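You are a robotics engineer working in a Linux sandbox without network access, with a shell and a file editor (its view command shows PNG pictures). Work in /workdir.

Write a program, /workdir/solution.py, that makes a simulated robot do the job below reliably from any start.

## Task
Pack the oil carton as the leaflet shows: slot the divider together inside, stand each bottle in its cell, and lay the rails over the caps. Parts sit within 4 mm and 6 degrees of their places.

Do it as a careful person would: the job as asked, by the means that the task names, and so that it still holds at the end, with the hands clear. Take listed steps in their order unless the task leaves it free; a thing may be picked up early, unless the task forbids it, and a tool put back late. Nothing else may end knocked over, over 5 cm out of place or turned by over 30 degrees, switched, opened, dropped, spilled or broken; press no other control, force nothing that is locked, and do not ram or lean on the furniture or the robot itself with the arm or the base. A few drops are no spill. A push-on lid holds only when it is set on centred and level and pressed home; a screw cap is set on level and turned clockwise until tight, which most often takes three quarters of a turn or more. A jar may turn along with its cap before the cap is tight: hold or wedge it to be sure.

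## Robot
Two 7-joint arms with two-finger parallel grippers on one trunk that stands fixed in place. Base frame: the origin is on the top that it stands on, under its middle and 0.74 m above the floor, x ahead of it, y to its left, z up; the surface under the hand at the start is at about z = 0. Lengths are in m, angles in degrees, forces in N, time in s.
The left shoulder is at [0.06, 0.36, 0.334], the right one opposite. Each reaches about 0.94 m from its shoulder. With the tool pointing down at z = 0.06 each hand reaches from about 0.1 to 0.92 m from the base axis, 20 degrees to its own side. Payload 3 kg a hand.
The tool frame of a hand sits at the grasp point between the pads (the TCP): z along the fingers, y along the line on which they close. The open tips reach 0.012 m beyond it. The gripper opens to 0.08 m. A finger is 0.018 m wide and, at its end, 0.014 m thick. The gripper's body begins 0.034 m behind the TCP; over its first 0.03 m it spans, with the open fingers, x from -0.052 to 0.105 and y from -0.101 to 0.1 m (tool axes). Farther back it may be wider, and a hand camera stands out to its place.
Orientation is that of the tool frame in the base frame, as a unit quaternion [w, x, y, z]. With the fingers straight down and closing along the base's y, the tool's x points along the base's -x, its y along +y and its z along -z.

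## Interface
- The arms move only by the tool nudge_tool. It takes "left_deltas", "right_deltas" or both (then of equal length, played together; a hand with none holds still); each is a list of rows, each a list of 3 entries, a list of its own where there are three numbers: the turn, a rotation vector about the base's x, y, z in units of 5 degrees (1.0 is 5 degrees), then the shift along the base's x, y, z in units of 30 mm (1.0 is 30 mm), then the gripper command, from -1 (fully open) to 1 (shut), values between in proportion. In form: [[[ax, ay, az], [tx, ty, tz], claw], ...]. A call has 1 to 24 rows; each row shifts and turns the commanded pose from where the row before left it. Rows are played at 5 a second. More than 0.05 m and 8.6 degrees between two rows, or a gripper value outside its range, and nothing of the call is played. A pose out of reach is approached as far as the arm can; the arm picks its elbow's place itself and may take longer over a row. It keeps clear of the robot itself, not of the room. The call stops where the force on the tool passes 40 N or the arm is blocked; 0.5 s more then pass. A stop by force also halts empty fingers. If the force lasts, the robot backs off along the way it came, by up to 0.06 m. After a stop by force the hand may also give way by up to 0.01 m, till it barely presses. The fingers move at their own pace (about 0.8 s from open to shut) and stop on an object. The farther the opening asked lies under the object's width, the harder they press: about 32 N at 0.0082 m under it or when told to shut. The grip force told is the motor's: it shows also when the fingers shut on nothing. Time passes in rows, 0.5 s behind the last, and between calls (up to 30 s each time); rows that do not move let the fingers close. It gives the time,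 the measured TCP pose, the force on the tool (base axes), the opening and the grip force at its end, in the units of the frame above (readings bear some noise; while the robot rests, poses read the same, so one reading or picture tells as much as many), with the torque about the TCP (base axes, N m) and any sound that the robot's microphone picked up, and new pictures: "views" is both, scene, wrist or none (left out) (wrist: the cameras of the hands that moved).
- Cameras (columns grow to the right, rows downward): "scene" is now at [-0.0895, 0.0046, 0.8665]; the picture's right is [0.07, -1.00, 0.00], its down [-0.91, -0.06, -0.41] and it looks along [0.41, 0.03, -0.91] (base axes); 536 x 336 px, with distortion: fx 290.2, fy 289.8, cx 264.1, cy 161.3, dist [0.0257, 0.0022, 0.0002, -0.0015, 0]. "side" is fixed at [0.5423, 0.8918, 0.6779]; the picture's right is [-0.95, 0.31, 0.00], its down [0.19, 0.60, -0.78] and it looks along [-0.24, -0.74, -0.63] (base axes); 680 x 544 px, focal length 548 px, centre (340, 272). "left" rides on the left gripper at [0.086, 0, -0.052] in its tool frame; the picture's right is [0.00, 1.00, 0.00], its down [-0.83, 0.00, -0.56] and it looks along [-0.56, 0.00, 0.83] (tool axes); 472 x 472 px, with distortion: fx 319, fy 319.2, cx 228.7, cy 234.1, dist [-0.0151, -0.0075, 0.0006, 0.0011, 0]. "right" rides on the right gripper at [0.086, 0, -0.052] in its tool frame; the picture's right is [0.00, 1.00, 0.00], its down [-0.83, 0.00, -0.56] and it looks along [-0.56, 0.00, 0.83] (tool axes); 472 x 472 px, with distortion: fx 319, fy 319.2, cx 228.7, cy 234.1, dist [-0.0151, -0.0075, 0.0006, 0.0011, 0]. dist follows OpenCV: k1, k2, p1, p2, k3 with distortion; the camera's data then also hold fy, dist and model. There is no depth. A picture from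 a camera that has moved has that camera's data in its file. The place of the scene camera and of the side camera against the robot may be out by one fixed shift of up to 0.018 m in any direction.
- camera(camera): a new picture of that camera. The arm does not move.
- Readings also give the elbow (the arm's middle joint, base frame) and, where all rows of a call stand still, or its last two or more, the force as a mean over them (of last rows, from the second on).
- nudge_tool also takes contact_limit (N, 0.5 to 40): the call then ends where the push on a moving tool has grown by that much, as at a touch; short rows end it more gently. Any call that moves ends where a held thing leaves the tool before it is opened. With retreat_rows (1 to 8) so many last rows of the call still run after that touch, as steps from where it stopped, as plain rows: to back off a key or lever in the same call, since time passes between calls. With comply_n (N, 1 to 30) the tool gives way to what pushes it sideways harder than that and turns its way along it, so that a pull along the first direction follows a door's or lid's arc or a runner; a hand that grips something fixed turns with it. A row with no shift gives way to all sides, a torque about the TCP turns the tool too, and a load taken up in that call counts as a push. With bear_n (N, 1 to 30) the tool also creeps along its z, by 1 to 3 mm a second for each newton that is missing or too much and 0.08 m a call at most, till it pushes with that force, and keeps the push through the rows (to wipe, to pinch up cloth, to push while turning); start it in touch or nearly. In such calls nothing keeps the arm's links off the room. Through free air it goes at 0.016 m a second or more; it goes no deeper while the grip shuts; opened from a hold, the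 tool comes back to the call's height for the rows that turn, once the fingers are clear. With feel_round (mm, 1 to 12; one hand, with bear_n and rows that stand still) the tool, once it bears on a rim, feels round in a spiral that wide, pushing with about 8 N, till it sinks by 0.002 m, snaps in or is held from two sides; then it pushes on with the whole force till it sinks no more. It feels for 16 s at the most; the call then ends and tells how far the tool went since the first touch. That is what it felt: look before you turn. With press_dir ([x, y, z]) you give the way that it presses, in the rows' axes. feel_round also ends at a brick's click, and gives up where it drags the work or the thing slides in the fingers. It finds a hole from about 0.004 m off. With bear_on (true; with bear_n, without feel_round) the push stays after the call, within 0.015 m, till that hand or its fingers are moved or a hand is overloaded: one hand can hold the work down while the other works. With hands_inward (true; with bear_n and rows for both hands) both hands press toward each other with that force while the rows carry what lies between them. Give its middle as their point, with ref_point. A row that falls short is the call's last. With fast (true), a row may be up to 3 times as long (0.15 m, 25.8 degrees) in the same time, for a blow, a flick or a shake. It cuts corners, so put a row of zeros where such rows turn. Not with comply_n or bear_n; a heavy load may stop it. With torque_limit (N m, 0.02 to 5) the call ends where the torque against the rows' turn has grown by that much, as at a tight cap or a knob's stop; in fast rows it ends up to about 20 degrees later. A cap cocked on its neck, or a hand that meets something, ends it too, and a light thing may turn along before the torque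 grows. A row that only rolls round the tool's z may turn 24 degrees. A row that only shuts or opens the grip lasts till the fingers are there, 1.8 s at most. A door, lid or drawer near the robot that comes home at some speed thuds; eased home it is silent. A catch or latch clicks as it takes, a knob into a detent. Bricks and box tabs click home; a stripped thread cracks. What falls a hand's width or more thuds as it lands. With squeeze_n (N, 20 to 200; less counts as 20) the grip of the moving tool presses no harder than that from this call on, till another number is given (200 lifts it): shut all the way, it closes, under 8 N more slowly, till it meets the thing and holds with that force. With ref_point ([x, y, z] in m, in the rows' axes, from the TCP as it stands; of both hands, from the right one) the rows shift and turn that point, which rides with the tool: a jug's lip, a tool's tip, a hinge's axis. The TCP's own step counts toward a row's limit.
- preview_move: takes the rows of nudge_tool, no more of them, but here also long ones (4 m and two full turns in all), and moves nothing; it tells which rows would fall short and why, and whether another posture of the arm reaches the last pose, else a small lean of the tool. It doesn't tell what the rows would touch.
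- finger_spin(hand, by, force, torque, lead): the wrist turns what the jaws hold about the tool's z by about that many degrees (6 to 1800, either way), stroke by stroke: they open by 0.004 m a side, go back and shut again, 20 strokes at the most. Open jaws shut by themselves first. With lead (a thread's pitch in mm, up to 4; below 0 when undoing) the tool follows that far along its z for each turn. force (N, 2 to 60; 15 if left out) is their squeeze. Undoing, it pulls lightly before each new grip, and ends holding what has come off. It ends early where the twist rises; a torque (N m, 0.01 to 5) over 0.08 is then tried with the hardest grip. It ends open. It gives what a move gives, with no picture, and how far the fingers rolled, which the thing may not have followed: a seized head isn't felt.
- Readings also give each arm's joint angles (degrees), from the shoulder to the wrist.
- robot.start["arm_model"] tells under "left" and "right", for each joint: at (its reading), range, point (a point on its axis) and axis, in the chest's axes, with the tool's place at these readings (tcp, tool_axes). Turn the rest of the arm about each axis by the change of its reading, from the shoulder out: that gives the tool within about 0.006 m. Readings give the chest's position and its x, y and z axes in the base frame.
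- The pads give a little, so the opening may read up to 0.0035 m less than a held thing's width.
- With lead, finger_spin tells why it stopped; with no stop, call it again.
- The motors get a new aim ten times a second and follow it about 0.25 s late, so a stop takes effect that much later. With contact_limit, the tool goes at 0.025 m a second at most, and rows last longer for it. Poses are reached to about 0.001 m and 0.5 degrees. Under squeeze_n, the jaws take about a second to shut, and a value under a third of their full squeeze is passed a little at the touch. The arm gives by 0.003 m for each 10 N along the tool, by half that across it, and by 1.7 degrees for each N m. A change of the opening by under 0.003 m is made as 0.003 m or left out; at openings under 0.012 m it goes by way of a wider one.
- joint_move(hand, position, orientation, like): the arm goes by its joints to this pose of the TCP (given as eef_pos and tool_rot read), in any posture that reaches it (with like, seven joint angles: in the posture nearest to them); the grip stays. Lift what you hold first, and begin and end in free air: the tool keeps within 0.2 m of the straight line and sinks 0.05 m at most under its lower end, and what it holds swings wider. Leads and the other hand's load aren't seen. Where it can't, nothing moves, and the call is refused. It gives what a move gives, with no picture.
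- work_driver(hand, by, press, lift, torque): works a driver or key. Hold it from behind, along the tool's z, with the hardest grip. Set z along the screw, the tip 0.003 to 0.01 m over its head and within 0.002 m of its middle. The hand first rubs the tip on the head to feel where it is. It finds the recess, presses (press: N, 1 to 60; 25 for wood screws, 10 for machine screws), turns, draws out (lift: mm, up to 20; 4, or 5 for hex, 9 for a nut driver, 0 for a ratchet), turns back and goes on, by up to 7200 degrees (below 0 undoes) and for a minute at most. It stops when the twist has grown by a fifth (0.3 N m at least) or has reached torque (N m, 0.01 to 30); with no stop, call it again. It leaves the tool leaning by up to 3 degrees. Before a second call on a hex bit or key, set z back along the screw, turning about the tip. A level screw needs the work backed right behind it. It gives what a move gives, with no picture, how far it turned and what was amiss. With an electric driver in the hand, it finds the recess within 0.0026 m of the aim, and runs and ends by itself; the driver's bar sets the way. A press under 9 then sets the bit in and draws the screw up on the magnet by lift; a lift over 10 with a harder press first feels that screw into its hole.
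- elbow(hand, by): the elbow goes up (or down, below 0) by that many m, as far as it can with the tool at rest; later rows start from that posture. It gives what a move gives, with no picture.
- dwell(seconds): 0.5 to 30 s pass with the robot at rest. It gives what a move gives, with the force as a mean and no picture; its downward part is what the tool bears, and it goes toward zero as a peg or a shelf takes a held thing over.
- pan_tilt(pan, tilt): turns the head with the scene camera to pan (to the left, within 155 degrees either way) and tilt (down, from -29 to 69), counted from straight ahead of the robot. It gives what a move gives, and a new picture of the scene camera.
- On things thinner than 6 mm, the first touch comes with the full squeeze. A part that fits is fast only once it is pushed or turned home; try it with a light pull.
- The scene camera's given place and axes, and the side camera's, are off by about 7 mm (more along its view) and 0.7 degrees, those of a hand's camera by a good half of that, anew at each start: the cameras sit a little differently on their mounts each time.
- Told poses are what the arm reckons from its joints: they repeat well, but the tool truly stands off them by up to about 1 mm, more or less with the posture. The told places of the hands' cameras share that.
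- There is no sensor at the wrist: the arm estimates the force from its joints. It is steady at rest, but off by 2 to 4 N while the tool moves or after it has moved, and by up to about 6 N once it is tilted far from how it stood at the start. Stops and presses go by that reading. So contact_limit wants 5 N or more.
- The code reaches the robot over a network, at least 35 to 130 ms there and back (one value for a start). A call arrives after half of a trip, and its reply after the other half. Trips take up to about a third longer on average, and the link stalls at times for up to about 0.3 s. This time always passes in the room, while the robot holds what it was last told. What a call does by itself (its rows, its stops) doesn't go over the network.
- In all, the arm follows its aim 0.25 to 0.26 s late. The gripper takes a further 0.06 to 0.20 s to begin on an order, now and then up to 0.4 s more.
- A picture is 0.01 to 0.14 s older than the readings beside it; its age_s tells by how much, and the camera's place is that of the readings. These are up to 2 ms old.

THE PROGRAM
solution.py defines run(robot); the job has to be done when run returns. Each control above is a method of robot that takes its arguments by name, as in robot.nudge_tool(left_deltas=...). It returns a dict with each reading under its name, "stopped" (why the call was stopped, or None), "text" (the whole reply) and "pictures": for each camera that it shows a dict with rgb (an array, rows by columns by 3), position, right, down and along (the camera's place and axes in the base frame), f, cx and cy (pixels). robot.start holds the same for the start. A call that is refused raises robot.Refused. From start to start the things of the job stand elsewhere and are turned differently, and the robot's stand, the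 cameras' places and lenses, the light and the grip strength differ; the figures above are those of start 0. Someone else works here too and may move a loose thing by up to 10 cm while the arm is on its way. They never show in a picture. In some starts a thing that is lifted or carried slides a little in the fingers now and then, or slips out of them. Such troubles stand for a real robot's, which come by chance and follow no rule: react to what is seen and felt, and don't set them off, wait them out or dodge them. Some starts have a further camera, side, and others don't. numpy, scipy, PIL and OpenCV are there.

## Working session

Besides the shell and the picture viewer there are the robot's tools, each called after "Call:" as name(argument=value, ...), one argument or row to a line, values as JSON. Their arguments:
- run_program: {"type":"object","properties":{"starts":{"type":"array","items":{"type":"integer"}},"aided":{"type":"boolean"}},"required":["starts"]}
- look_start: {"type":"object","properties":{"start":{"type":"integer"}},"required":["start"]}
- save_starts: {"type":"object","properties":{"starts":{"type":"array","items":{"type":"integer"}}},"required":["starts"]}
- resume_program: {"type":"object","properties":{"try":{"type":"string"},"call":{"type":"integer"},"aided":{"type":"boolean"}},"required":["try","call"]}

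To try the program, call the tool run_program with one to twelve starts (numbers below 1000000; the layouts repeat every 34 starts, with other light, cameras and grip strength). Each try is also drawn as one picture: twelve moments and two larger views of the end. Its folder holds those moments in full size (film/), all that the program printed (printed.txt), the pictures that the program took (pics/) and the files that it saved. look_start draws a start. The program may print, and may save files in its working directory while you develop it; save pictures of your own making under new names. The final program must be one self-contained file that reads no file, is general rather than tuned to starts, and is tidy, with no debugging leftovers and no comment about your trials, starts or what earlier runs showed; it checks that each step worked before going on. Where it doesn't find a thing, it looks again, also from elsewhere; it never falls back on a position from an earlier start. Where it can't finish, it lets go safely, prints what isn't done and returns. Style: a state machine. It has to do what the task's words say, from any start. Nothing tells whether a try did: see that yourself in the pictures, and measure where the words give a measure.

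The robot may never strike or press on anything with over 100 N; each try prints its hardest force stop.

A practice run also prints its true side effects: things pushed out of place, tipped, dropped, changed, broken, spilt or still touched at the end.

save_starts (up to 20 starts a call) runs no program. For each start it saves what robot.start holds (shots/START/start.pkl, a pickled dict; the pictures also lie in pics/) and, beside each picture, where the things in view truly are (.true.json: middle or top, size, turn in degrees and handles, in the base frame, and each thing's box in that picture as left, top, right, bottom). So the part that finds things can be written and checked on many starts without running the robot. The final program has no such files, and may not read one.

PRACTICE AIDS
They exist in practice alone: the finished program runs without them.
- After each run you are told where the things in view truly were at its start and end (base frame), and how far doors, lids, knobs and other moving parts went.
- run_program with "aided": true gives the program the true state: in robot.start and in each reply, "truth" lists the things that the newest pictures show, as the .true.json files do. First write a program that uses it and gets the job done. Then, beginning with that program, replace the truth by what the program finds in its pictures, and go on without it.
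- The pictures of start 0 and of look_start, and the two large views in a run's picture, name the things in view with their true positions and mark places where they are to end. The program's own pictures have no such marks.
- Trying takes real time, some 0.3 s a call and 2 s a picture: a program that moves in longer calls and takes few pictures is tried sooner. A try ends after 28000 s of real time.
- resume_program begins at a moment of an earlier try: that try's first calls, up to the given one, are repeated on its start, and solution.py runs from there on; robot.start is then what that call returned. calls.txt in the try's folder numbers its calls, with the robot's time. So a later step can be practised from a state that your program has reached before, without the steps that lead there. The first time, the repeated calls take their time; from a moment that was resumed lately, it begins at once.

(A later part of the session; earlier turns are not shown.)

```bash
cd /workdir && cat src/f_scene.py
```

```text
# ---------------------------------------------------------------- what is known of the table

@dataclass(eq=False)
class Slot:
    """A place in the carton, given in the carton's frame."""
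    kind: str
    frame: np.ndarray
    filled: bool = False
    tries: int = 0


@dataclass(eq=False)
class Part:
    """A part that is not packed yet. Its frame lies under its middle, x along its length.

    slot is given for a part that sits badly in that slot.
    """
    kind: str
    frame: np.ndarray
    rack_index: int = None
    slot: Slot = None
    failures: int = 0
    set_aside: bool = False


def leaflet_slots():
    """The places of all parts, in the leaflet's order."""
    def slot(kind, x, y, z=CARTON_FLOOR, yaw=0):
        return Slot(kind, spot_pose((x * CELL_PITCH, y * CELL_PITCH, yaw), z))
    rail_z = CARTON_FLOOR + BOTTLE_HEIGHT + RAIL_WALL - RAIL[2]
    return ([slot("long", 0, y) for y in (-0.5, 0.5)]
            + [slot("short", x, 0, yaw=90) for x in (0, -1, 1)]
            + [slot("blue", x, y) for x in (-1.5, 1.5) for y in (-1, 1)]
            + [slot("green", x, y) for x in (-0.5, 0.5) for y in (-1, 1)]
            + [slot("orange", x, 0) for x in (-1.5, -0.5, 0.5, 1.5)]
            + [slot("rail", 0, y, rail_z) for y in (0, -1, 1)])


def part_size(kind):
    if kind in COLOURS:
        return np.array([2 * BOTTLE_RADIUS, 2 * BOTTLE_RADIUS, BOTTLE_HEIGHT])
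    return RAIL if kind == "rail" else np.array([STRIP_LENGTH[kind], STRIP_THICKNESS, STRIP_HEIGHT])


def part_blocks(kind, frame):
    if kind in COLOURS:
        return [standing(frame, (2 * radius, 2 * radius, height), rounded=True, margin=0.004)
                for radius, height in ((BOTTLE_RADIUS, BOTTLE_SHOULDER + 0.007), (CAP_RADIUS, BOTTLE_HEIGHT))]
    return [standing(frame, part_size(kind), margin=0.002)]


def part_points(kind):
    if kind in COLOURS:
        return bottle_hull()[::2]
    length, width, height = part_size(kind)
    return lattice(np.linspace(-length / 2, length / 2, 9), (-width / 2, width / 2), (0, height))


def part_hull(kind, frame):
    return apply(frame, part_points(kind))


class Scene:
    def __init__(self):
        self.carton = self.rack = self.leaflet = None
        self.wall = NEAREST_WALL
        self.racked = list(range(len(RACK_ORDER)))
        self.loose = []
        self.slots = leaflet_slots()

    def frame_of(self, slot):
        return spot_pose(self.carton) @ slot.frame

    def move_carton(self, spot):
        """Takes the carton's new spot; it looks the same after half a turn, so its ends are kept."""
        yaw = spot[2] if self.carton is None else self.carton[2] + wrap(spot[2] - self.carton[2], 180)
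        self.carton = np.r_[spot[:2], yaw]

    def carton_hull(self):
        return apply(spot_pose(self.carton), box_corners(CARTON))

    def in_carton(self, frame):
        return (np.abs((inverse(spot_pose(self.carton)) @ frame)[:2, 3]) < CARTON[:2] / 2).all()

    def packed(self, kinds):
        return [slot for slot in self.slots if slot.filled and slot.kind in kinds]

    def top_layer(self):
        """The packed rails, and the packed bottles that have no rail over them."""
        rails = self.packed(("rail",))
        bare = [slot for slot in self.packed(COLOURS) if all(rail.frame[1, 3] != slot.frame[1, 3] for rail in rails)]
        return [Part(slot.kind, self.frame_of(slot), slot=slot) for slot in rails + bare]

    def packed_hulls(self):
        """Hulls of the packed parts that stand out over the carton's rim."""
        cap = np.vstack([ring(CAP_RADIUS, BOTTLE_HEIGHT), ring(CAP_RADIUS, CARTON[2] - CARTON_FLOOR)])
        return ([apply(self.frame_of(slot), cap) for slot in self.packed(COLOURS)]
                + [part_hull("rail", self.frame_of(slot)) for slot in self.packed(("rail",))])

    def take(self, part):
        self.loose.remove(part)
        self.racked = [i for i in self.racked if i != part.rack_index]

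    def leave(self, part):
        self.loose.append(part)
        if part.rack_index is not None:
            self.racked.append(part.rack_index)

    def blocks(self, without=None):
        blocks = [standing(pose((self.wall + 0.1, 0, 0)), (0.2, 2.4, 1.2), margin=0.015)]
        if self.leaflet is None:
            blocks += [standing(pose((0.35, 0, 0)), (0.7, 1.8, 0.1)), standing(pose((0.66, 0, 0)), (0.2, 1.8, 0.27))]
        else:
            blocks += [standing(leaflet_frame(self.leaflet), (LEAFLET[0], width, depth), (LEAFLET[0] / 2, 0, -depth), margin=0.007)
                       for width, depth in ((LEAFLET[1], 0.01), (LEAFLET[1] - 0.06, 0.12))]
        if self.carton is not None:
            frame, (length, width, height) = spot_pose(self.carton), CARTON
            for side in (-1, 1):
                blocks += [standing(frame, (0.012, width, height), (side * (length / 2 - 0.006), 0, 0)),
                           standing(frame, (length, 0.012, height), (0, side * (width / 2 - 0.006), 0))]
        if self.rack is not None:
            blocks.append(standing(spot_pose(self.rack), RACK))
        for part in self.loose:
            if part is not without:
                blocks += part_blocks(part.kind, part.frame)
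        for slot in self.slots:
            if slot.filled:
                blocks += part_blocks(slot.kind, self.frame_of(slot))
        return blocks

    def free_frames(self, part):
        """Frames on the table at which the part would lie well clear of everything, the roomiest first."""
        blocks = FIXED_BLOCKS[1:] + self.blocks(part) + [standing(spot_pose(self.carton), CARTON)]
        yaws = (0,) if part.kind in COLOURS else range(0, 180, 30)
        frames = np.array([spot_pose(spot) for spot in lattice(np.arange(0.2, 0.56, 0.025), np.arange(-0.6, 0.61, 0.025), yaws)])
        points = part_points(part.kind)[::2] @ frames[:, :3, :3].swapaxes(1, 2) + frames[:, None, :3, 3]
        gaps = np.min([block.distance(points.reshape(-1, 3)).reshape(len(frames), -1).min(1) for block in blocks], axis=0)
        return [frames[i] for i in np.argsort(-gaps) if gaps[i] > 0.025]


# ---------------------------------------------------------------- choosing grips

@dataclass
class Hold:
    """A pose of the tool in a part's frame. The penalty is added to the cost when the part is to go into the carton."""
    frame: np.ndarray
    cost: float
    penalty: float = 0.0


@dataclass
class Handling:
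    """How one kind of part is handled."""
    holds: list
    turns: tuple        # yaws under which the part looks the same
    drops: tuple        # heights over its seat at which it may be let go
    hover: float        # height of its foot while it is carried
    opening: float      # opening to take it
    release: float      # opening to let it go
    width: tuple        # range of the opening while it is held
    engaged: float      # height over its seat under which it finds its own way down
    squeeze: float = 200


def handling(kind):
    if kind in COLOURS:
        tilts = ((10, 0), (0, 0.1), (20, 0.6), (30, 2), (-12, 2), (45, 5), (60, 7), (-25, 5), (-40, 7))
        holds = [Hold(tool_pose((0, 0, 0.087), 0, tilt), cost) for tilt, cost in tilts]
        return Handling(holds, tuple(range(0, 360, 15)), (0.0008,), 0.118, 0.042, 0.031, (0.015, 0.025), 0.02)
    if kind == "rail":
        tilts = ((10, 0), (0, 0.3), (20, 0.8), (28, 1.8), (34, 3), (-12, 3))
        places = ((0.015, 0), (0.0, 1), (0.035, 2), (0.055, 8), (0.075, 10), (-0.02, 10), (-0.05, 12), (-0.075, 14))
        holds = [Hold(tool_pose((-along, 0, RAIL[2] - 0.0008), 0, tilt), cost + 40 * abs(along - 0.015), penalty)
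                 for tilt, cost in tilts for along, penalty in places]
        return Handling(holds, (0, 180), (0.0008,), 0.16, 0.042, 0.039, (0.026, 0.034), 0.005, 20)
    tilts = ((15, 0), (8, 0.6), (0, 1.2), (24, 1.5), (33, 3))
    holds = [Hold(tool_pose((0, 0, STRIP_HEIGHT - depth), 0, tilt), cost + extra)
             for tilt, cost in tilts for depth, extra in ((0.003, 0), (0.0, 0.4))]
    return Handling(holds, (0, 180), (0.001, 0.005, 0.01), 0.118, 0.022, 0.014, (0.0008, 0.005), 0.03)


@dataclass
class Option:
    """A way to stand over a part or a place: the part's frame, the hold, and the posture at hover height."""
    cost: float
    frame: np.ndarray
    hold: int
    joints: np.ndarray
    drop: float


@dataclass
class Move:
    """One part's way to a slot of the carton or, without a slot, to a free frame on the table."""
    cost: float
    arm: Arm
    part: Part
    pick: Option
    goal: np.ndarray
    slot: Slot = None
    place: Option = None
    attempts: int = 0
    tried: list = field(default_factory=list)


SWINGS = ((0.0,), (-45.0, 45.0), (-80.0, 80.0))
EASY_COST = 8.0
HARD_COST = 12.0


def options(space, kind, frame, holds, opening, drops=(0.0,), swings=(0.0,)):
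    """All ways in which the arm can take or leave a part at the frame, the cheapest first."""
    how = handling(kind)
    combos = list(itertools.product(range(len(holds)), how.turns, drops))
    frames = np.array([frame @ spot_pose((0, 0, yaw)) for _, yaw, _ in combos])
    low = np.array([shifted(f, drop * UP) @ holds[i] for f, (i, _, drop) in zip(frames, combos)])
    high = np.array([shifted(f, (how.hover - f[2, 3]) * UP) @ holds[i] for f, (i, _, _) in zip(frames, combos)])
    costs, joints = space.rate((low, high), (hand_points(opening), hand_points(FULL_OPENING)), swings)
    found = [Option(cost + 80 * drop, f, i, q, drop) for cost, f, (i, _, drop), q in zip(costs, frames, combos, joints)
             if np.isfinite(cost)]
    return sorted(found, key=lambda option: option.cost)


def travel(start, goal):
    return np.abs(np.subtract(goal, start)).max(-1) / 100


def cheapest(moves):
    return min((move for move in moves if move is not None), key=lambda move: move.cost, default=None)


class Planner:
    """Chooses the part, the arm, the grip and the posture for each move."""

    def __init__(self, arms, scene):
        self.arms, self.scene = arms, scene

    def space(self, arm, without=None):
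        """The arm's room while the other arm is parked."""
        other = self.arms[arm is self.arms[0]]
        return Space(arm, other.chain, other.parked, self.scene.blocks(without))

    def moves(self, arm, part, goals, swings):
        """The arm's ways of taking the part to the goals, which are frames with a cost of their own."""
        how = handling(part.kind)
        holds, space = [hold.frame for hold in how.holds], self.space(arm, part)
        picks = options(space, part.kind, part.frame, holds, how.opening, swings=swings)[:60]
        used = sorted({pick.hold for pick in picks})
        for goal, extra in goals if picks else ():
            places = options(space, part.kind, goal, [holds[i] for i in used], how.release, how.drops, swings)
            for pick in picks:
                rest = [place.cost + travel(pick.joints, place.joints) for place in places if used[place.hold] == pick.hold]
                if rest:
                    hold = how.holds[pick.hold]
                    cost = pick.cost + min(rest) + 0.7 * travel(arm.joints, pick.joints) + 2 * part.failures
                    yield Move(cost + extra + hold.cost + hold.penalty * self.scene.in_carton(goal), arm, part, pick, goal)

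    def best_move(self, parts, goals):
        """The cheapest move of one of the parts to one of the goals, or None."""
        best = None
        for swings in SWINGS if goals else ():
            best = cheapest([best] + [move for arm in self.arms for part in parts for move in self.moves(arm, part, goals, swings)])
            if best is not None and best.cost < EASY_COST + goals[0][1]:
                break
        return best

    def spare_goals(self, part, away_from=()):
        """Free frames, each with the cost of taking the part from there to a slot of its kind; the cheapest first."""
        slot = next(slot for slot in self.scene.slots if slot.kind == part.kind and not slot.filled)
        tried, goals = [], []
        for frame in self.scene.free_frames(part):
            out = [np.linalg.norm(frame[:2, 3] - arm.chain.shoulder[:2]) for arm in self.arms]
            crowded = any(np.linalg.norm(frame[:2, 3] - other[:2, 3]) < 0.22 for other in away_from)
            known = any((np.abs(wrap(pose_spot(frame) - spot, 180)) < (0.11, 0.11, 50)).all() for spot in tried)
            if 0.33 < min(out) < 0.55 and not crowded and not known:
                tried.append(pose_spot(frame))
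                move = cheapest(move for arm in self.arms for move in
                                self.moves(arm, Part(part.kind, frame), [(self.scene.frame_of(slot), 0)], SWINGS[0]))
                if move is not None:
                    goals.append((frame, move.cost))
                if len(tried) == 24:
                    break
        return sorted(goals, key=lambda goal: goal[1])[:12]

    def plan(self, slot, parts):
        """The next move towards filling the slot: straight there, by way of the table, or out of a neighbour's way."""
        move = self.best_move(parts, [(self.scene.frame_of(slot), 0)])
        if move is not None:
            move.slot = slot
        movable = [part for part in parts if part.kind not in STRIP_LENGTH and (move is None or not part.set_aside)]
        if movable and (move is None or move.cost > HARD_COST):
            move = cheapest([move, self.best_move(movable, self.spare_goals(movable[0]))])
        return move or self.clear_around(parts)

    def clear_around(self, parts):
        """A move that takes the nearest loose neighbour of the parts out of their way, or None."""
        def distance(other):
            return min(np.linalg.norm(other.frame[:2, 3] - part.frame[:2, 3]) for part in parts)

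        frames = [part.frame for part in parts] + [spot_pose(self.scene.carton)]
        for other in sorted(self.scene.loose, key=distance):
            if 0 < distance(other) < 0.25 and other.kind not in STRIP_LENGTH and other.slot is None and not other.set_aside:
                move = self.best_move([other], self.spare_goals(other, frames))
                if move is not None:
                    return move
        return None
```

```bash
cd /workdir && cat src/g_crew.py src/d_arm.py
```

```text
# ---------------------------------------------------------------- moving about

class Crew:
    """Moves the arms about the scene, one at a time, and takes pictures with them."""

    def __init__(self, arms, scene):
        self.arms, self.scene = arms, scene

    def other(self, arm):
        return self.arms[arm is self.arms[0]]

    def space(self, arm):
        return Space(arm, self.other(arm).chain, self.other(arm).joints, self.scene.blocks())

    @staticmethod
    def carried(arm):
        points = hand_points(arm.opening)
        return points if arm.load is None else np.vstack([points, arm.load.points()])

    def travel(self, arm, joints):
        """Moves an arm to a posture by a clear way; tells whether it got there."""
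        if np.abs(joints - arm.joints).max() < 1:
            return True
        way = self.space(arm).route(joints, self.carried(arm))
        if way is None or len(way) > 1: say('route', arm.name, None if way is None else len(way), arm.joints, joints)  #D
        for posture in way or ():
            start = arm.joints
            arrived = arm.swing(posture)
            if arm.stopped and not arm.lost_load():
                arm.bumps.append(arm.joints)
                arm.swing(start)
            if not arrived or arm.lost_load():
                return False
        return way is not None

    def park(self, arm):
        if np.abs(arm.joints - arm.parked).max() > 15 and not self.travel(arm, arm.parked):
            arm.rise_to(0.36)
            self.travel(arm, arm.parked)

    def go(self, arm, joints):
        self.park(self.other(arm))
        return self.travel(arm, joints)

    def look_at(self, arm, target, distance, yaws):
        """A picture of the target from the handiest of the given directions, or None."""
        self.park(self.other(arm))
        mount = camera_mount(arm.eye.error)
        ways = list(itertools.product(yaws, (34, 25, 15, 5)))
        goals = np.array([tool_pose(target, yaw, tilt) @ pose(-mount[:3, 3] - distance * mount[:3, 2]) for yaw, tilt in ways])
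        costs, joints = self.space(arm).rate((goals,), (self.carried(arm),))
        costs += travel(arm.joints, joints) + [0.08 * (34 - tilt) for _, tilt in ways]
        for i in np.argsort(costs)[:4]:
            if np.isfinite(costs[i]) and self.travel(arm, joints[i]):
                return arm.look().without(arm.load_hulls())
        return None

    def look_with(self, arms, target, distance, yaws):
        """A picture of the target by one of the arms, by choice the one on its side; or None."""
        views = (self.look_at(arm, target, distance, yaws) for arm in sorted(arms, key=lambda arm: -arm.side * target[1]))
        return next((view for view in views if view is not None), None)


# ---------------------------------------------------------------- measuring parts close by

@dataclass
class Load:
    """A held part, its frame in the tool, and the picture and the frame from when it was gripped."""
    part: Part
    in_hand: np.ndarray
    reference: View
    gripped: np.ndarray

    def points(self):
        return apply(self.in_hand, part_points(self.part.kind))

    def fits(self, opening):
        low, high = handling(self.part.kind).width
        return low < opening < high

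    def change(self, view, spread):
        """The held bottle's or rail's frame by comparing fits to the view and to the reference, and the fit's support."""
        before, _ = fit_held(self.reference, self.part.kind, self.gripped, spread)
        now, support = fit_held(view, self.part.kind, self.in_hand, spread)
        return now @ inverse(before) @ self.gripped, support

    def measure(self, view, keen=False):
        """Finds how the part now sits between the pads. Changes within the fit's noise are ignored, fewer if keen."""
        kind = self.part.kind
        if kind in STRIP_LENGTH:
            found, score = track_strip(self.reference, self.gripped, view, kind, self.in_hand)
        else:
            found, score = self.change(view, SWUNG if kind == "rail" else SLID)
            shifts = np.abs(part_hull(kind, inverse(self.gripped) @ found) - part_points(kind)).max(0)
            say('shifts', shifts * 1000, round(score, 2))  #D
            if score > 0.55 and shifts.max() < (0.0015 if keen or kind == "rail" else 0.0042):
                found = self.gripped
            elif kind == "rail":
                found, score = self.change(view, SLID)
        change = inverse(self.gripped) @ found  #D
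        say('held', round(score, 2), change[:3, 3] * 1000, turn_vector(change[:3, :3]), round(view.opening * 1000, 1))  #D
        if score > 0.55:
            self.in_hand = found


def sight(view, part, close=True):
    """The part's frame as the view shows it near where it is expected, or None."""
    if part.kind in COLOURS:
        frame, score = fit_bottle(view, part.kind, part.frame)
    elif part.kind == "rail":
        frame, score = fit_rail(view, part.frame, LYING)
        if score < 0.75 and part.slot is not None:
            frame, score = max((frame, score + 0.1), fit_rail(view, part.frame, PERCHED), key=lambda item: item[1])
    elif part.slot is None:
        frame, score = fit_strip(view, part.kind, part.frame, (0.003 if close else 0.011, 0.005, 0, 0, 1.5))
    else:
        frame, score = fit_strip(view, part.kind, part.frame, (0.002, 0.002, 0.004, 2, 0))
        if score < 0.7:
            frame, score = fit_strip(view, part.kind, shifted(part.frame, 0.02 * UP), (0.006, 0.003, 0.04, 16, 0))
    change = inverse(part.frame) @ frame  #D
    say('sight', part.kind, round(score, 2), change[:3, 3] * 1000, turn_vector(change[:3, :3]))  #D
    return frame if score > 0.55 else None


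def is_seated(kind, frame, seat):
    """Tells whether a part at the frame sits in its seat, either way round."""
    error = inverse(seat) @ frame
    if error[0, 0] < 0:
        error = error @ spot_pose((0, 0, 180))
    if kind in COLOURS:
        return np.linalg.norm(error[:2, 3]) < 0.003
    rise = (part_hull(kind, error) - part_points(kind))[:, 2].max()
    if kind in STRIP_LENGTH:
        return rise < 0.003 and np.linalg.norm(error[:2, 3]) < 0.004
    return rise < 0.005 and np.linalg.norm(error[:2, 3]) < 0.003 and abs(pose_spot(error)[2]) < 2


def shows_in_place(view, part):
    """Tells whether the view shows a good part of a packed bottle's or rail's top, and that where it was put."""
    top = ring(CAP_RADIUS, BOTTLE_HEIGHT) if part.kind in COLOURS else rail_outline(RAIL[1])[0]
    frame = sight(view, part) if view.sees(apply(part.frame, top)).mean() > 0.3 else None
    return frame is not None and is_seated(part.kind, frame, part.frame)


# ---------------------------------------------------------------- ways into the carton

def strip_entry(kind):
    """Frames of a strip over its seat: one corner dips into its groove first, then the other."""
    half, rim = STRIP_LENGTH[kind] / 2, CARTON[2] - CARTON_FLOOR

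    def leaning(outward, height, rise):
        return pose((-half - outward, 0, rim + height), turn([0, -np.degrees(rise / half / 2), 0])) @ pose((half, 0, 0))

    dipped, touching, level = leaning(-0.0017, -0.003, 0.007), leaning(0.001, -0.003, 0.007), leaning(0.001, -0.003, 0)
    return [leaning(-0.0017, 0.006, 0.007), dipped, dipped, touching, touching, level, level,
            leaning(0.0003, -0.005, 0), leaning(0.0002, -0.014, 0)]


def rail_entry(side):
    """Frames of a rail over its seat: one wall dips beside the caps and lines them up, then the other follows."""
    wall, caps = side * (RAIL[1] / 2 - RAIL_WALL), RAIL[2] - RAIL_WALL

    def leaning(outward, height, roll):
        return pose((0, wall + side * outward, caps + height), turn([-side * roll, 0, 0])) @ pose((0, -wall, 0))

    dipped, touching, level = leaning(0.003, -0.003, 12), leaning(-0.001, -0.003, 12), leaning(-0.001, -0.003, 0)
    return [leaning(0.003, 0.006, 12), dipped, dipped, touching, touching, level, level, leaning(0, -0.007, 0)]


def entry(kind, attempt):
    """Frames, relative to the seat, through which a part goes in. The first is still clear of everything."""
    if kind in COLOURS:
        return [pose((0, 0, 0.1))]
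    return rail_entry(1 if attempt % 2 else -1) if kind == "rail" else strip_entry(kind)

# ---------------------------------------------------------------- the arms

class Chain:
    """Kinematics of one arm, for many postures at once."""

    EASY = np.array([0, 0, 0, 120, 0, 70, -45.0])
    STIFFNESS = np.array([0.3, 0.3, 1.0, 0.0, 0.5, 0.2, 0.02]) / 60 ** 2

    def __init__(self, start, hand):
        model = start["arm_model"][hand]
        chest = pose(start["chest position"], np.array(start["chest axes"]).T)
        self.at = np.array(model["at"])
        self.low, self.high = np.array(model["range"]).T
        self.points = apply(chest, model["point"])
        self.axes = unit(np.array(model["axis"])) @ chest[:3, :3].T
        self.tool = chest @ pose(model["tcp"], Rotation.from_matrix(np.array(model["tool_axes"]).T).as_matrix())
        self.shoulder = self.points[0]
        self.cross = np.cross(np.eye(3), self.axes[:, None])

    def forward(self, joints):
        """Tool poses, and a point on and the direction of every joint's axis."""
        angles = np.radians(np.atleast_2d(joints) - self.at)[..., None, None]
        turns = np.eye(3) + np.sin(angles) * self.cross + (1 - np.cos(angles)) * (self.cross @ self.cross)
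        link = np.tile(np.eye(4), (len(turns), 1, 1))
        points, axes = np.zeros((2, len(turns), 7, 3))
        for i in range(7):
            points[:, i] = link[:, :3, :3] @ self.points[i] + link[:, :3, 3]
            axes[:, i] = link[:, :3, :3] @ self.axes[i]
            link[:, :3, :3] = link[:, :3, :3] @ turns[:, i]
            link[:, :3, 3] = points[:, i] - link[:, :3, :3] @ self.points[i]
        return link @ self.tool, points, axes

    def overrun(self, joints, margin):
        return np.maximum(0, joints - self.high + margin) - np.maximum(0, self.low + margin - joints)

    def strain(self, joints):
        """Cost of a posture: far from the easy one, or near the joints' limits."""
        return (self.STIFFNESS * (joints - self.EASY) ** 2 + (self.overrun(joints, 15) / 10) ** 2).sum(-1)

    def solve(self, goals, seed=None, swing=0.0):
        """Postures for the goal poses, and whether they reach them. swing leans the elbow sideways."""
        wanted = self.EASY + (0, 0, swing, 0, 0, 0, 0)
        if seed is None:
            seed = np.tile(wanted, (len(goals), 1))
            wrist = goals[:, :3, 3] - 0.21 * goals[:, :3, 2] - self.shoulder
            bearing = -np.degrees(np.arctan2(wrist[:, 1], wrist[:, 0]))
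            yaw = np.degrees(np.arctan2(-goals[:, 0, 1], goals[:, 1, 1]))
            seed[:, 0], seed[:, 6] = bearing - swing, wrap(yaw + bearing - wanted[6]) + wanted[6]
        joints, miss = np.array(seed, float), np.zeros(len(goals))
        busy = np.arange(len(goals))
        for _ in range(40):
            q = joints[busy]
            tools, points, axes = self.forward(q)
            twist = Rotation.from_matrix(goals[busy, :3, :3] @ tools[:, :3, :3].swapaxes(1, 2)).as_rotvec()
            error = np.c_[goals[busy, :3, 3] - tools[:, :3, 3], 0.3 * twist]
            slopes = np.radians(np.concatenate([np.cross(axes, tools[:, None, :3, 3] - points), 0.3 * axes], 2))
            over = self.overrun(q, 12)
            weights = self.STIFFNESS + 0.02 * (over != 0) + 3e-4
            pull = 1e6 * slopes @ error[..., None] - (self.STIFFNESS * (q - wanted) + 0.02 * over)[..., None]
            step = np.linalg.solve(1e6 * slopes @ slopes.swapaxes(1, 2) + weights[..., None] * np.eye(7), pull)[..., 0]
            size = np.abs(step).max(1)
            joints[busy] += step * np.minimum(1, 15 / np.maximum(size, 1e-9))[:, None]
            miss[busy] = np.linalg.norm(error, axis=1)
            busy = busy[size > 0.1]
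            if not len(busy):
                break
        return joints, (miss < 0.002) & ~self.overrun(joints, 2).any(1)

    def balls(self, joints):
        """Tool poses, and balls (centres, radii) that cover the shoulder and the links."""
        tools, points, axes = self.forward(joints)
        shoulder, elbow, wrist = points[:, 1], points[:, 3], points[:, 4]
        forearm = wrist + axes[:, 4] * ((elbow - wrist) * axes[:, 4]).sum(1, keepdims=True)
        balls = [(shoulder + k * axes[:, 1], 0.068) for k in (-0.06, 0.06)]
        balls += [(shoulder + k * (points[:, 2] - shoulder), 0.065) for k in (0.3, 0.55, 0.8)]
        balls += [(elbow + k * axes[:, 3], 0.068) for k in (-0.045, 0.045)]
        balls += [(forearm + k * (wrist - forearm), 0.063) for k in (0.2, 0.4, 0.6, 0.8)]
        balls += [(wrist + k * axes[:, 5], 0.06) for k in (-0.06, 0.0, 0.06)]
        balls += [(tools[:, :3, 3] - k * tools[:, :3, 2], 0.05) for k in (0.15, 0.2, 0.25)]
        return tools, np.stack([centre for centre, _ in balls], 1), np.array([radius for _, radius in balls])


class Arm:
    """One arm with its gripper and camera."""

    def __init__(self, robot, name):
        self.robot, self.name = robot, name
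        self.side = 1 if name == "left" else -1
        self.chain = Chain(robot.start, name)
        self.eye = Eye()
        self.camera_offsets = []
        self.barred, self.bumps = [], []
        self.parked = self.chain.solve(tool_pose((0.27, self.side * 0.64, 0.42), self.side * 20)[None])[0][0]
        self.claw = -1.0
        self.load = None
        self.read(robot.start)

    def read(self, reply):
        w, x, y, z = reply[f"{self.name}_tool_rot"]
        self.tool = pose(reply[f"{self.name}_eef_pos"], Rotation.from_quat([x, y, z, w]).as_matrix())
        self.joints = np.array(reply[f"{self.name}_joint angles"])
        self.opening = reply[f"{self.name}_opening"]
        self.stopped = reply.get("stopped")

    def is_at(self, goal, within=0.004):
        return (np.linalg.norm(goal[:3, 3] - self.tool[:3, 3]) < within
                and np.linalg.norm(turn_vector(goal[:3, :3] @ self.tool[:3, :3].T)) < 2)

    def lost_load(self):
        return self.load is not None and not self.load.fits(self.opening)

    def load_hulls(self):
        return [] if self.load is None else [apply(self.tool, self.load.points())]

    def play(self, rows, **options):
        for first in range(0, len(rows), 24):
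            self.read(self.robot.nudge_tool(**{f"{self.name}_deltas": rows[first:first + 24]}, **options))
            if self.stopped:
                break

    def rows(self, goals, step):
        rows = []
        for start, goal in zip((self.tool,) + goals, goals):
            shift, twist = goal[:3, 3] - start[:3, 3], turn_vector(goal[:3, :3] @ start[:3, :3].T)
            count = int(max(np.linalg.norm(shift) / step, np.linalg.norm(twist) / 6)) + 1
            rows += [[(twist / count / 5).tolist(), (shift / count / 0.03).tolist(), self.claw]] * count
        return rows

    def can_slide(self, goal):
        """Tells whether the arm can go straight to the goal; if not, its present posture is barred."""
        reply = self.robot.preview_move(**{f"{self.name}_deltas": self.rows((goal,), 0.02)})
        if reply.get(f"{self.name} hand would fall short"):
            self.barred.append(self.joints)
            return False
        return True

    def slide(self, *goals, step=0.025, opening=None, **options):
        """Moves along straight lines through the goal poses; tells whether the last was reached."""
        if opening is not None:
            self.claw = 1 - 2 * opening / FULL_OPENING
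        self.play(self.rows(goals, step), **options)
        return not self.stopped and self.is_at(goals[-1])

    def rise_to(self, z, opening=None):
        return self.slide(shifted(self.tool, max(0.0, z - self.tool[2, 3]) * UP), opening=opening)

    def grip(self, opening, **options):
        self.claw = 1 - 2 * opening / FULL_OPENING
        self.play([[[0.0] * 3, [0.0] * 3, self.claw]] * 2, **options)

    def swing(self, joints):
        """Goes by the joints to a posture; tells whether its pose was reached."""
        goal = self.chain.forward(joints)[0][0]
        x, y, z, w = Rotation.from_matrix(goal[:3, :3]).as_quat().tolist()
        try:
            self.read(self.robot.joint_move(hand=self.name, position=goal[:3, 3].tolist(),
                                            orientation=[w, x, y, z], like=joints.tolist()))
        except self.robot.Refused:
            self.barred.append(joints)
            return False
        return self.is_at(goal, 0.008)

    def look(self):
        return logged(self, self._look())  #D
    def _look(self):  #D
        """A new picture. The camera's told pose is a second reading of the tool's; the two are averaged."""
        picture = self.robot.camera(camera=self.name)["pictures"][self.name]
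        axes = Rotation.from_matrix(np.c_[picture["right"], picture["down"], picture["along"]]).as_matrix()
        told = pose(picture["position"], axes) @ inverse(camera_mount(np.zeros(6)))
        self.camera_offsets.append(told[:3, 3] - self.tool[:3, 3])
        shift = self.camera_offsets[-1] - np.mean(self.camera_offsets, axis=0)
        twist = turn_vector(told[:3, :3] @ self.tool[:3, :3].T)
        self.tool = pose(self.tool[:3, 3] + shift / 2, turn(twist / 2) @ self.tool[:3, :3])
        return View(picture, self.eye, self.tool, self.opening)
```

```bash
cd /workdir && cat src/c_find.py
```

```text
# ---------------------------------------------------------------- finding the parts

# How far a part may shift (x, y, z) and turn (about x, y, z) from where it is expected.
STANDING = (0.01, 0.01, 0, 0, 0, 0)
LYING = (0.02, 0.02, 0, 0, 0, 8)
PERCHED = (0.005, 0.005, 0.004, 3, 4, 3)
SLID = (0.003, 0.0004, 0.003, 0.3, 5, 0.4)
SWUNG = (0, 0.0004, 0, 0.3, 5, 0.4)

# How far, in pixels, edges are sought in the rounds of a fit.
NEAR = (4, 2, 2)
FAR = (14, 8, 4, 2, 2)


def ring(radius, z, count=24):
    angles = np.linspace(0, 2 * np.pi, count, endpoint=False)
    return np.stack([radius * np.cos(angles), radius * np.sin(angles), np.full(count, z)], -1)


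def box_corners(size):
    return lattice((-size[0] / 2, size[0] / 2), (-size[1] / 2, size[1] / 2), (0, size[2]))


def bottle_hull():
    return np.vstack([ring(BOTTLE_RADIUS, 0), ring(BOTTLE_RADIUS, BOTTLE_SHOULDER), ring(CAP_RADIUS, BOTTLE_HEIGHT)])


def arc(radius, z, angles):
    """Points and tangents on a level circle, in the order of the angles."""
    c, s = np.cos(angles), np.sin(angles)
    way = np.sign(angles[-1] - angles[0])
    return np.stack([radius * c, radius * s, z + 0 * c], -1), way * np.stack([-s, c, 0 * c], -1)


def joined(*curves):
    return tuple(np.vstack(part) for part in zip(*curves))


def cap_outline(eye):
    """Silhouette of the cap of a bottle that stands at the origin, seen from the point eye."""
    graze = np.arccos(min(1.0, CAP_RADIUS / np.hypot(*eye[:2])))
    facing = np.arctan2(eye[1], eye[0])
    angles = np.linspace(-np.pi, np.pi, 40, endpoint=False)
    top, bottom = BOTTLE_HEIGHT - 0.0006, BOTTLE_HEIGHT - CAP_HEIGHT + 0.0003
    rims = arc(CAP_RADIUS - 0.0003, np.where(np.abs(angles) < graze, bottom, top), facing + angles)
    if graze < 1.2:
        return rims
    left, right = (CAP_RADIUS * np.array([np.cos(facing + a), np.sin(facing + a)]) for a in (-graze, graze))
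    return joined(rims, segments([((*left, top), (*left, bottom)), ((*right, bottom), (*right, top))], 0.003, 0.003))


def body_outlines(view, tint, eye, pixels):
    """The near side of a bottle's body: the edges of its white label or, from steeply above, its shoulder."""
    facing = np.arctan2(eye[1], eye[0]) + np.linspace(-0.9, 0.9, 16)
    out = np.hypot(*eye[:2])
    if out > 1.8 * BOTTLE_RADIUS:
        yield Outline(view, view.whiteness, *joined(arc(BOTTLE_RADIUS, LABEL[0], facing), arc(BOTTLE_RADIUS, LABEL[1], facing[::-1])), pixels)
    else:
        yield Outline(view, tint, *arc(BOTTLE_RADIUS, BOTTLE_SHOULDER * (out < 1.1 * BOTTLE_RADIUS), facing), pixels, 0.015)


def rail_outline(width):
    corners = np.array([(1, 1, 2), (-1, 1, 2), (-1, -1, 2), (1, -1, 2)]) * (RAIL[0], width, RAIL[2]) / 2
    lines = list(zip(corners, np.roll(corners, -1, 0)))
    return joined(segments(lines[0::2], 0.006, 0.004), segments(lines[1::2], 0.002, 0.004))


def fit_part(views, kind, frame, spread, radii, held=False):
    """Fits the frame of a bottle or a rail. A held one shifts and turns in the tool's axes, and a held rail gives a little."""
    pivot = views[0].tool if held else frame
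    local = inverse(pivot) @ frame
    loose = np.flatnonzero(spread)
    tints = [view.tint("card" if kind == "rail" else kind) for view in views]

    def frame_at(x):
        move = np.zeros(6)
        move[loose] = x
        return pivot @ pose(move[:3], turn(move[3:])) @ local

    def outlines(x):
        for view, tint in zip(views, tints):
            def pixels(at, points, view=view):
                return view.project(apply(frame_at(at), points))
            eye = apply(inverse(frame_at(x)), view.camera[:3, 3])
            if kind == "rail":
                yield Outline(view, tint, *rail_outline(view.opening + PAD_GIVE if held else RAIL[1]), pixels, 0.025, tolerance=2.3)
            else:
                yield Outline(view, tint, *cap_outline(eye), pixels, 0.025)
                if held:
                    yield from body_outlines(view, tint, eye, pixels)

    fit = fit_outlines(outlines, np.zeros(len(loose)), np.array(spread)[loose], radii)
    return replace(fit, x=frame_at(fit.x))


def fit_bottle(view, colour, frame):
    """Frame and score of a bottle that stands near the given frame."""
    fit = max((fit_part([view], colour, frame, STANDING, radii) for radii in (NEAR, FAR)), key=lambda fit: fit.support)
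    return fit.x, fit.support


def fit_rail(view, frame, spread):
    """Frame and score of a rail that lies near the given frame or some way off along it. Its whole top must show card."""
    top, card = lattice(np.linspace(-0.093, 0.093, 32), (-0.008, 0.008), (RAIL[2],)), view.tint("card")

    def scored(along, radii):
        fit = fit_part([view], "rail", frame @ pose((along, 0, 0)), spread, radii)
        points = apply(fit.x, top)
        tints = sample(card, view.project(points))[view.sees(points)]
        bare = np.mean(np.abs(tints - np.median(tints)) > 0.5 * np.median(tints)) if len(tints) > 12 else 1
        return fit.x, fit.support - 3 * bare - 0.1 * (along != 0)

    found = [scored(0, NEAR), scored(0, FAR)]
    if max(score for _, score in found) < 0.9:
        found += [scored(side * along, FAR) for along in np.arange(0.008, 0.09, 0.008) for side in (-1, 1)]
    return max(found, key=lambda item: item[1])


def fit_held(view, kind, in_hand, spread):
    """Fits, in the tool frame, a held bottle or rail that may have slid and turned between the pads."""
    def fit_from(depth, pitch, radii):
        start = view.tool @ pose((0, 0, depth), turn([0, pitch, 0])) @ in_hand
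        return fit_part([view], kind, start, spread, radii, held=True)

    fits = [fit_from(0, 0, (3, 2, 2)), fit_from(0, 0, FAR)]
    if max(fit.support for fit in fits) < 0.85:
        fits += [fit_from(*start, (10, 5, 3, 2)) for start in lattice((0, 0.006), range(-24, 25, 6))]
    best = max(fits, key=lambda fit: fit.support * fit.seen + 0.05 * (fit is fits[0]))
    return inverse(view.tool) @ best.x, best.support


def find_bottles(views, plan, z=0.0):
    """Upright bottles that stand at height z, as (colour, frame), the surest first."""
    radius = np.hypot(*plan.kernel(0.017))
    disc, rim = radius < 0.0095, (radius > 0.0125) & (radius < 0.016)
    found = []
    for colour in COLOURS:
        total, count = np.zeros((2,) + plan.x.shape)
        for view in views:
            top, shown = plan.lay(view, view.tint(colour), z + BOTTLE_HEIGHT)
            shoulder, _ = plan.lay(view, view.tint(colour), z + BOTTLE_SHOULDER + 0.005)
            score = np.minimum(plan.mean(top, disc) - 0.5 * np.maximum(plan.mean(top, rim), 0), 5 * plan.mean(shoulder, disc))
            shown = plan.mean(shown, radius < 0.013) > 0.99
            total, count = total + score * shown, count + shown
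        score = total / np.maximum(count, 1)
        for at in plan.peaks(score, 0.4, 0.03, 6):
            place = np.array([plan.x[at], plan.y[at]])
            seeing = [view for view in views if view.sees(np.r_[place, z + BOTTLE_HEIGHT])] or views
            fits = [fit_part([view], colour, pose((*place, z)), STANDING, NEAR) for view in seeing]
            frames = [fit.x for fit in fits if fit.support > 0.6]
            if len(frames) >= len(fits) / 2:
                found.append((score[at] + len(frames) / len(fits), colour, np.mean(frames, axis=0)))
    return [item[1:] for item in sorted(found, key=lambda item: -item[0])]


def best_turned(plan, yaws, score_at, floor, apart, most):
    """Spots at which a template scores best, over the given yaws."""
    best, best_yaw = np.full(plan.x.shape, -np.inf), np.zeros(plan.x.shape)
    for yaw in yaws:
        score = score_at(yaw)
        best_yaw[score > best] = yaw
        best = np.maximum(best, score)
    return [(np.array([plan.x[at], plan.y[at], best_yaw[at]]), best[at]) for at in plan.peaks(best, floor, apart, most)]


def blend(plan, views, feature, z):
    """Mean of a feature over the views at height z, and where any of them shows the grid."""
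    laid = [plan.lay(view, feature(view), z) for view in views]
    count = sum(shown.astype(np.float32) for _, shown in laid)
    return sum(values * shown for values, shown in laid) / np.maximum(count, 1), count > 0


def inside(u, v, length, width):
    return (np.abs(u) < length / 2) & (np.abs(v) < width / 2)


def find_carton(views, plan):
    """The best fit of the carton's outline among the large brown or dark patches."""
    spots = []
    for feature in (View.brown, View.solid):
        patches, shown = blend(plan, views, feature, CARTON[2] * 0.8)
        patches = np.where(shown, patches, 0.5)

        def score_at(yaw):
            u, v = plan.kernel(0.16, yaw)
            body = inside(u, v, *CARTON[:2])
            return plan.mean(patches, body) - plan.mean(patches, inside(u, v, *CARTON[:2] + 0.04) & ~body)

        spots += [spot for spot, _ in best_turned(plan, range(0, 180, 5), score_at, 0.25, 0.03, 4)]
    fits = []
    for spot in spots:
        seeing = [view for view in views if view.sees(apply(spot_pose(spot), box_corners(CARTON))).mean() > 0.45]
        if seeing:
            fit = fit_carton(seeing, spot, (24, 16, 10, 6, 3), (0.03, 0.03, 10))
            fit.support = np.mean([fit_carton([view], fit.x).support for view in seeing])
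            fits.append(fit)
    return max(fits, key=lambda fit: fit.support, default=None)


def cleared(view, image, hulls):
    """The image with nothing left where the convex bodies show."""
    mask = np.ones_like(image)
    for hull in hulls:
        view.hide(hull, mask)
    return image * mask


def find_rails(views, plan, known):
    """Frames of rails that lie on the table, away from the known things' hulls, the surest first."""
    card, shown = blend(plan, views, lambda v: cleared(v, np.clip(v.tint("card") / 0.6, 0, 1) * v.brown(), known), RAIL[2])
    card = np.where(shown, card, 0.5)

    def score_at(yaw):
        u, v = plan.kernel(0.115, yaw)
        top = inside(u, v, *RAIL[:2] - 0.003)
        halo = inside(u, v, *RAIL[:2] + 0.03) & ~inside(u, v, *RAIL[:2] + 0.008)
        return plan.mean(card, top) - plan.mean(card, halo)

    found = []
    for spot, score in best_turned(plan, range(0, 180, 3), score_at, 0.5, 0.04, 12):
        seeing = [view for view in views if view.sees(apply(spot_pose(spot), box_corners(RAIL))).mean() > 0.45]
        if seeing and not any(inside(*apply(inverse(frame), (*spot[:2], 0))[:2], *RAIL[:2] + 0.01) for frame in found):
            fit = fit_part(seeing, "rail", spot_pose(spot), LYING, (10, 6, 3, 2))
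            if score + fit.support > 1.35:
                found.append(fit.x)
    return found


def find_rack(views, plan, known):
    """Rough spot of the rack: brown strips beside grey ones, away from the known things' hulls."""
    brown, _ = blend(plan, views, lambda view: cleared(view, view.brown(), known), 0.04)
    solid, _ = blend(plan, views, lambda view: cleared(view, view.solid(), known), 0.04)

    def score_at(yaw):
        u, v = plan.kernel(0.17, yaw)
        long, short = inside(u, v - 0.052, 0.205, 0.05), inside(u, v + 0.03, 0.144, 0.1)
        halo = inside(u, v, 0.25, 0.21) & ~inside(u, v - 0.052, 0.215, 0.07) & ~inside(u, v, 0.16, 0.18)
        return np.minimum(plan.mean(brown, long), plan.mean(solid, short)) - plan.mean(solid, halo)

    found = best_turned(plan, range(-180, 180, 6), score_at, 0.4, 0.1, 1)
    return found[0][0] if found else None


def flute_scores(view, kind, frames, reach, masked=True):
    """How well the flutes on a strip's top edge match the picture.

    The flutes are a wave with a crest at the strip's middle. Rows of the result belong to
    the frames, columns to lengthwise shifts of up to reach.
    """
    n, r = round(STRIP_LENGTH[kind] / 2 / FLUTE_STEP), round(reach / FLUTE_STEP)
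    period = round(FLUTE_PITCH[kind] / FLUTE_STEP) | 1
    x = np.arange(-n - r - period, n + r + period + 1) * FLUTE_STEP
    crests = frames[:, :3] @ (*FLUTE_CREST, STRIP_HEIGHT, 1)
    pixels = view.project(crests[:, None] + x[:, None] * frames[:, None, :3, 0])
    light = sample(view.log_light, pixels)
    seen = np.float32(cv2.blur(sample(view.free if masked else np.ones_like(view.free), pixels), (period, 1)) > 0.99)
    ripple = cv2.blur(light - cv2.blur(light, (period, 1)), (3, 1)) * seen
    ripple /= np.sqrt(cv2.blur(ripple ** 2, (period, 1)) + 0.08 ** 2)
    x = np.arange(-n, n + 1) * FLUTE_STEP
    fluted = np.float32([np.abs(x[:, None] - TOP_SLOTS[kind]).min(1, initial=1) > 0.005])
    wave = fluted * np.float32(np.cos(2 * np.pi * x / FLUTE_PITCH[kind]))
    score = 2 * cv2.filter2D(ripple, -1, wave) - 0.4 * cv2.filter2D(seen, -1, fluted)
    return score[:, n + period:-n - period] / fluted.sum()


def moved_frames(frame, moves):
    """The strip's frame after moves (lengthwise, sideways, up, pitch, yaw) about the middle of its top edge."""
    steps = np.tile(np.eye(4), (len(moves), 1, 1))
    steps[:, :3, :3] = turn(np.c_[np.zeros(len(moves)), moves[:, 3:]])
    steps[:, :3, 3] = moves[:, :3] + STRIP_HEIGHT * (UP - steps[:, :3, 2])
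    return frame @ steps


def fit_strip(view, kind, frame, reach, masked=True):
    """The strip's frame within reach (lengthwise, sideways, up, pitch, yaw) of the given one, and its score."""
    steps = np.array([0.0007, 0.001, 0.8, 0.5])
    counts = np.ceil(np.array(reach[1:]) / steps)
    move = np.zeros(4)
    for _ in range(5):
        moves = move + lattice(*(np.arange(-c, c + 1) for c in counts)) * steps
        frames = moved_frames(frame, np.insert(moves, 0, 0, axis=1))
        scores = flute_scores(view, kind, frames, reach[0], masked)
        rows, best = np.arange(len(moves)), scores[:, 1:-1].argmax(1) + 1
        shift, rise = summit(*(scores[rows, best + k] for k in (-1, 0, 1)))
        i = (scores[rows, best] + rise).argmax()
        move, counts, steps = moves[i], np.minimum(counts, 2), steps / 2
    return frames[i] @ pose(((best[i] + shift[i] - scores.shape[1] // 2) * FLUTE_STEP, 0, 0)), scores[i, best[i]] + rise[i]


def track_strip(reference, start, view, kind, guess):
    """A held strip's frame in the tool, and the match, by comparing its top edge with how it showed at start."""
    x = np.arange(-STRIP_LENGTH[kind] / 2 - 0.001, STRIP_LENGTH[kind] / 2 + 0.001, FLUTE_STEP)
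    edge = np.stack(np.broadcast_arrays(x, np.array([[-0.0008], [0.0], [0.0008]]), STRIP_HEIGHT), -1)

    def ripples(seen_by, frames):
        pixels = seen_by.project(edge.reshape(-1, 3) @ frames[:, :3, :3].swapaxes(1, 2) + frames[:, None, :3, 3],
                                 camera_mount(seen_by.eye.error)).reshape(-1, len(x), 2)
        light = sample(seen_by.log_light, pixels)
        seen = cv2.blur(sample(np.ones_like(seen_by.log_light), pixels), (15, 1)) > 0.99
        return ((light - cv2.blur(light, (15, 1))) * seen).reshape(len(frames), -1), seen.reshape(len(frames), -1)

    template, known = ripples(reference, start[None])
    kept = known.reshape(3, -1).any(0)
    x, edge, template = x[kept], edge[:, kept], template.reshape(3, -1)[:, kept].ravel()
    steps, counts, move = np.array([0.0012, 0.0015, 1.5]), (10, 6, 8), np.zeros(3)
    for _ in range(7):
        moves = move + lattice(*(np.arange(-c, c + 1) for c in counts)) * steps
        frames = moved_frames(guess, np.insert(moves, (1, 3), 0, axis=1))
        values, seen = ripples(view, frames)
        match = values @ template / np.sqrt((values ** 2).sum(1) * ((seen + 0.2 * ~seen) @ template ** 2) + 1e-9)
        move, steps, counts = moves[match.argmax()], steps / 2, (2, 3, 3)
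    return frames[match.argmax()], match.max()


def summit(before, peak, after):
    """Place and extra height of the top of the parabola through three values."""
    slope = (after - before) / 2
    place = np.clip(-slope / np.minimum(before - 2 * peak + after, -1e-9), -1, 1)
    return place, slope * place / 2


def rack_frame(spot, index):
    return spot_pose(spot, RACK_TOP - STRIP_HEIGHT) @ pose((0, (index - 2) * RACK_PITCH, 0))


def fit_rack(view, spot, indices, reach=0.04, turn_reach=14):
    """The rack's spot from the strips that stand in it, and how clearly they show."""
    step = 0.0007
    r, pitch = round(reach / step), round(RACK_PITCH / step)
    best = (-np.inf, spot)
    for yaw in spot[2] + np.arange(-turn_reach, turn_reach + 0.1, 0.7):
        total = 0
        for kind in {RACK_ORDER[i] for i in indices}:
            rows = [(i - 2) * pitch for i in indices if RACK_ORDER[i] == kind]
            frames = np.tile(rack_frame((*spot[:2], yaw), 2), (max(rows) - min(rows) + 2 * r + 1, 1, 1))
            frames[:, :3, 3] += np.arange(min(rows) - r, max(rows) + r + 1)[:, None] * step * frames[0, :3, 1]
            scores = flute_scores(view, kind, frames, reach)
            total = total + sum(scores[row - min(rows):][:2 * r + 1] for row in rows) / len(indices)
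        j, i = np.unravel_index(total.argmax(), total.shape)
        if total[j, i] > best[0]:
            centre = apply(spot_pose((*spot[:2], yaw)), ((i - total.shape[1] // 2) * FLUTE_STEP, (j - r) * step, 0))
            best = (total[j, i], np.r_[centre[:2], yaw])
    return best[1], best[0]


def leaflet_frame(spot):
    """Frame at the middle of the leaflet's foot: x up its face, z out of it."""
    return spot_pose(spot, LEAFLET_FOOT) @ pose(axes=turn([0, -LEAFLET_LEAN, 0]))


def find_leaflet(views):
    """Fit of the spot of the leaflet's foot: roughly by its three by three brown drawings, then by its outline."""
    plan = Plan((0.40, -0.45), (0.62, 0.45), 0.008)
    feet = np.stack([plan.x, plan.y, 0 * plan.x], -1)[..., None, :]
    browns = [cv2.blur(view.brown(), (15, 15)) for view in views]
    rows, columns = (0.047, 0.132, 0.215), (-0.135, 0, 0.135)
    gaps = list(itertools.product(rows, (-0.2, -0.068, 0.068, 0.2))) + list(itertools.product((0.002, 0.095), columns))

    def brownness(yaw, places):
        points = feet + apply(leaflet_frame((0, 0, yaw)), [(u, y, 0) for u, y in places])
        total = count = 0
        for view, brown in zip(views, browns):
            pixels = view.project(points)
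            shown = sample(view.free, pixels)
            total, count = total + (sample(brown, pixels) * shown).sum(-1), count + shown.sum(-1)
        return total / (count + 2)

    def score_at(yaw):
        return brownness(yaw, itertools.product(rows, columns)) - brownness(yaw, gaps)

    corners = np.array([(1, 0.5, 0), (0, 0.5, 0), (0, -0.5, 0), (1, -0.5, 0)]) * (*LEAFLET, 0)
    edges = segments(list(zip(corners, np.roll(corners, -1, 0))), 0.012, 0.01)
    outlines = [Outline(view, view.tint("paper"), *edges, lambda at, points, v=view: v.project(apply(leaflet_frame(at), points)), 0.015)
                for view in views]
    fits = [fit_outlines(lambda _: outlines, spot, (0.03, 0.03, 6), (14, 8, 4, 3, 2))
            for spot, _ in best_turned(plan, range(-20, 21, 4), score_at, -1, 0.06, 4)]
    return max(fits, key=lambda fit: fit.support)


def find_wall(views, leaflet):
    """How far ahead the wall stands, from the shadow line along its foot on both sides of the leaflet."""
    plan = Plan((0.62, -0.7), (0.80, 0.7), 0.002)
    total = count = 0
    for view in views:
        light, shown = plan.lay(view, view.log_light, 0)
        shown = shown[:, 4:] & shown[:, :-4] & (np.abs(plan.y[:, 4:] - leaflet[1]) > 0.3)
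        total, count = total + (np.clip(light[:, 4:] - light[:, :-4], -0.2, 0.2) * shown).sum(0), count + shown.sum(0)
    rise = total / (count + 50)
    return plan.x[0, rise.argmax()] if rise.max() > 0.05 else NEAREST_WALL
```

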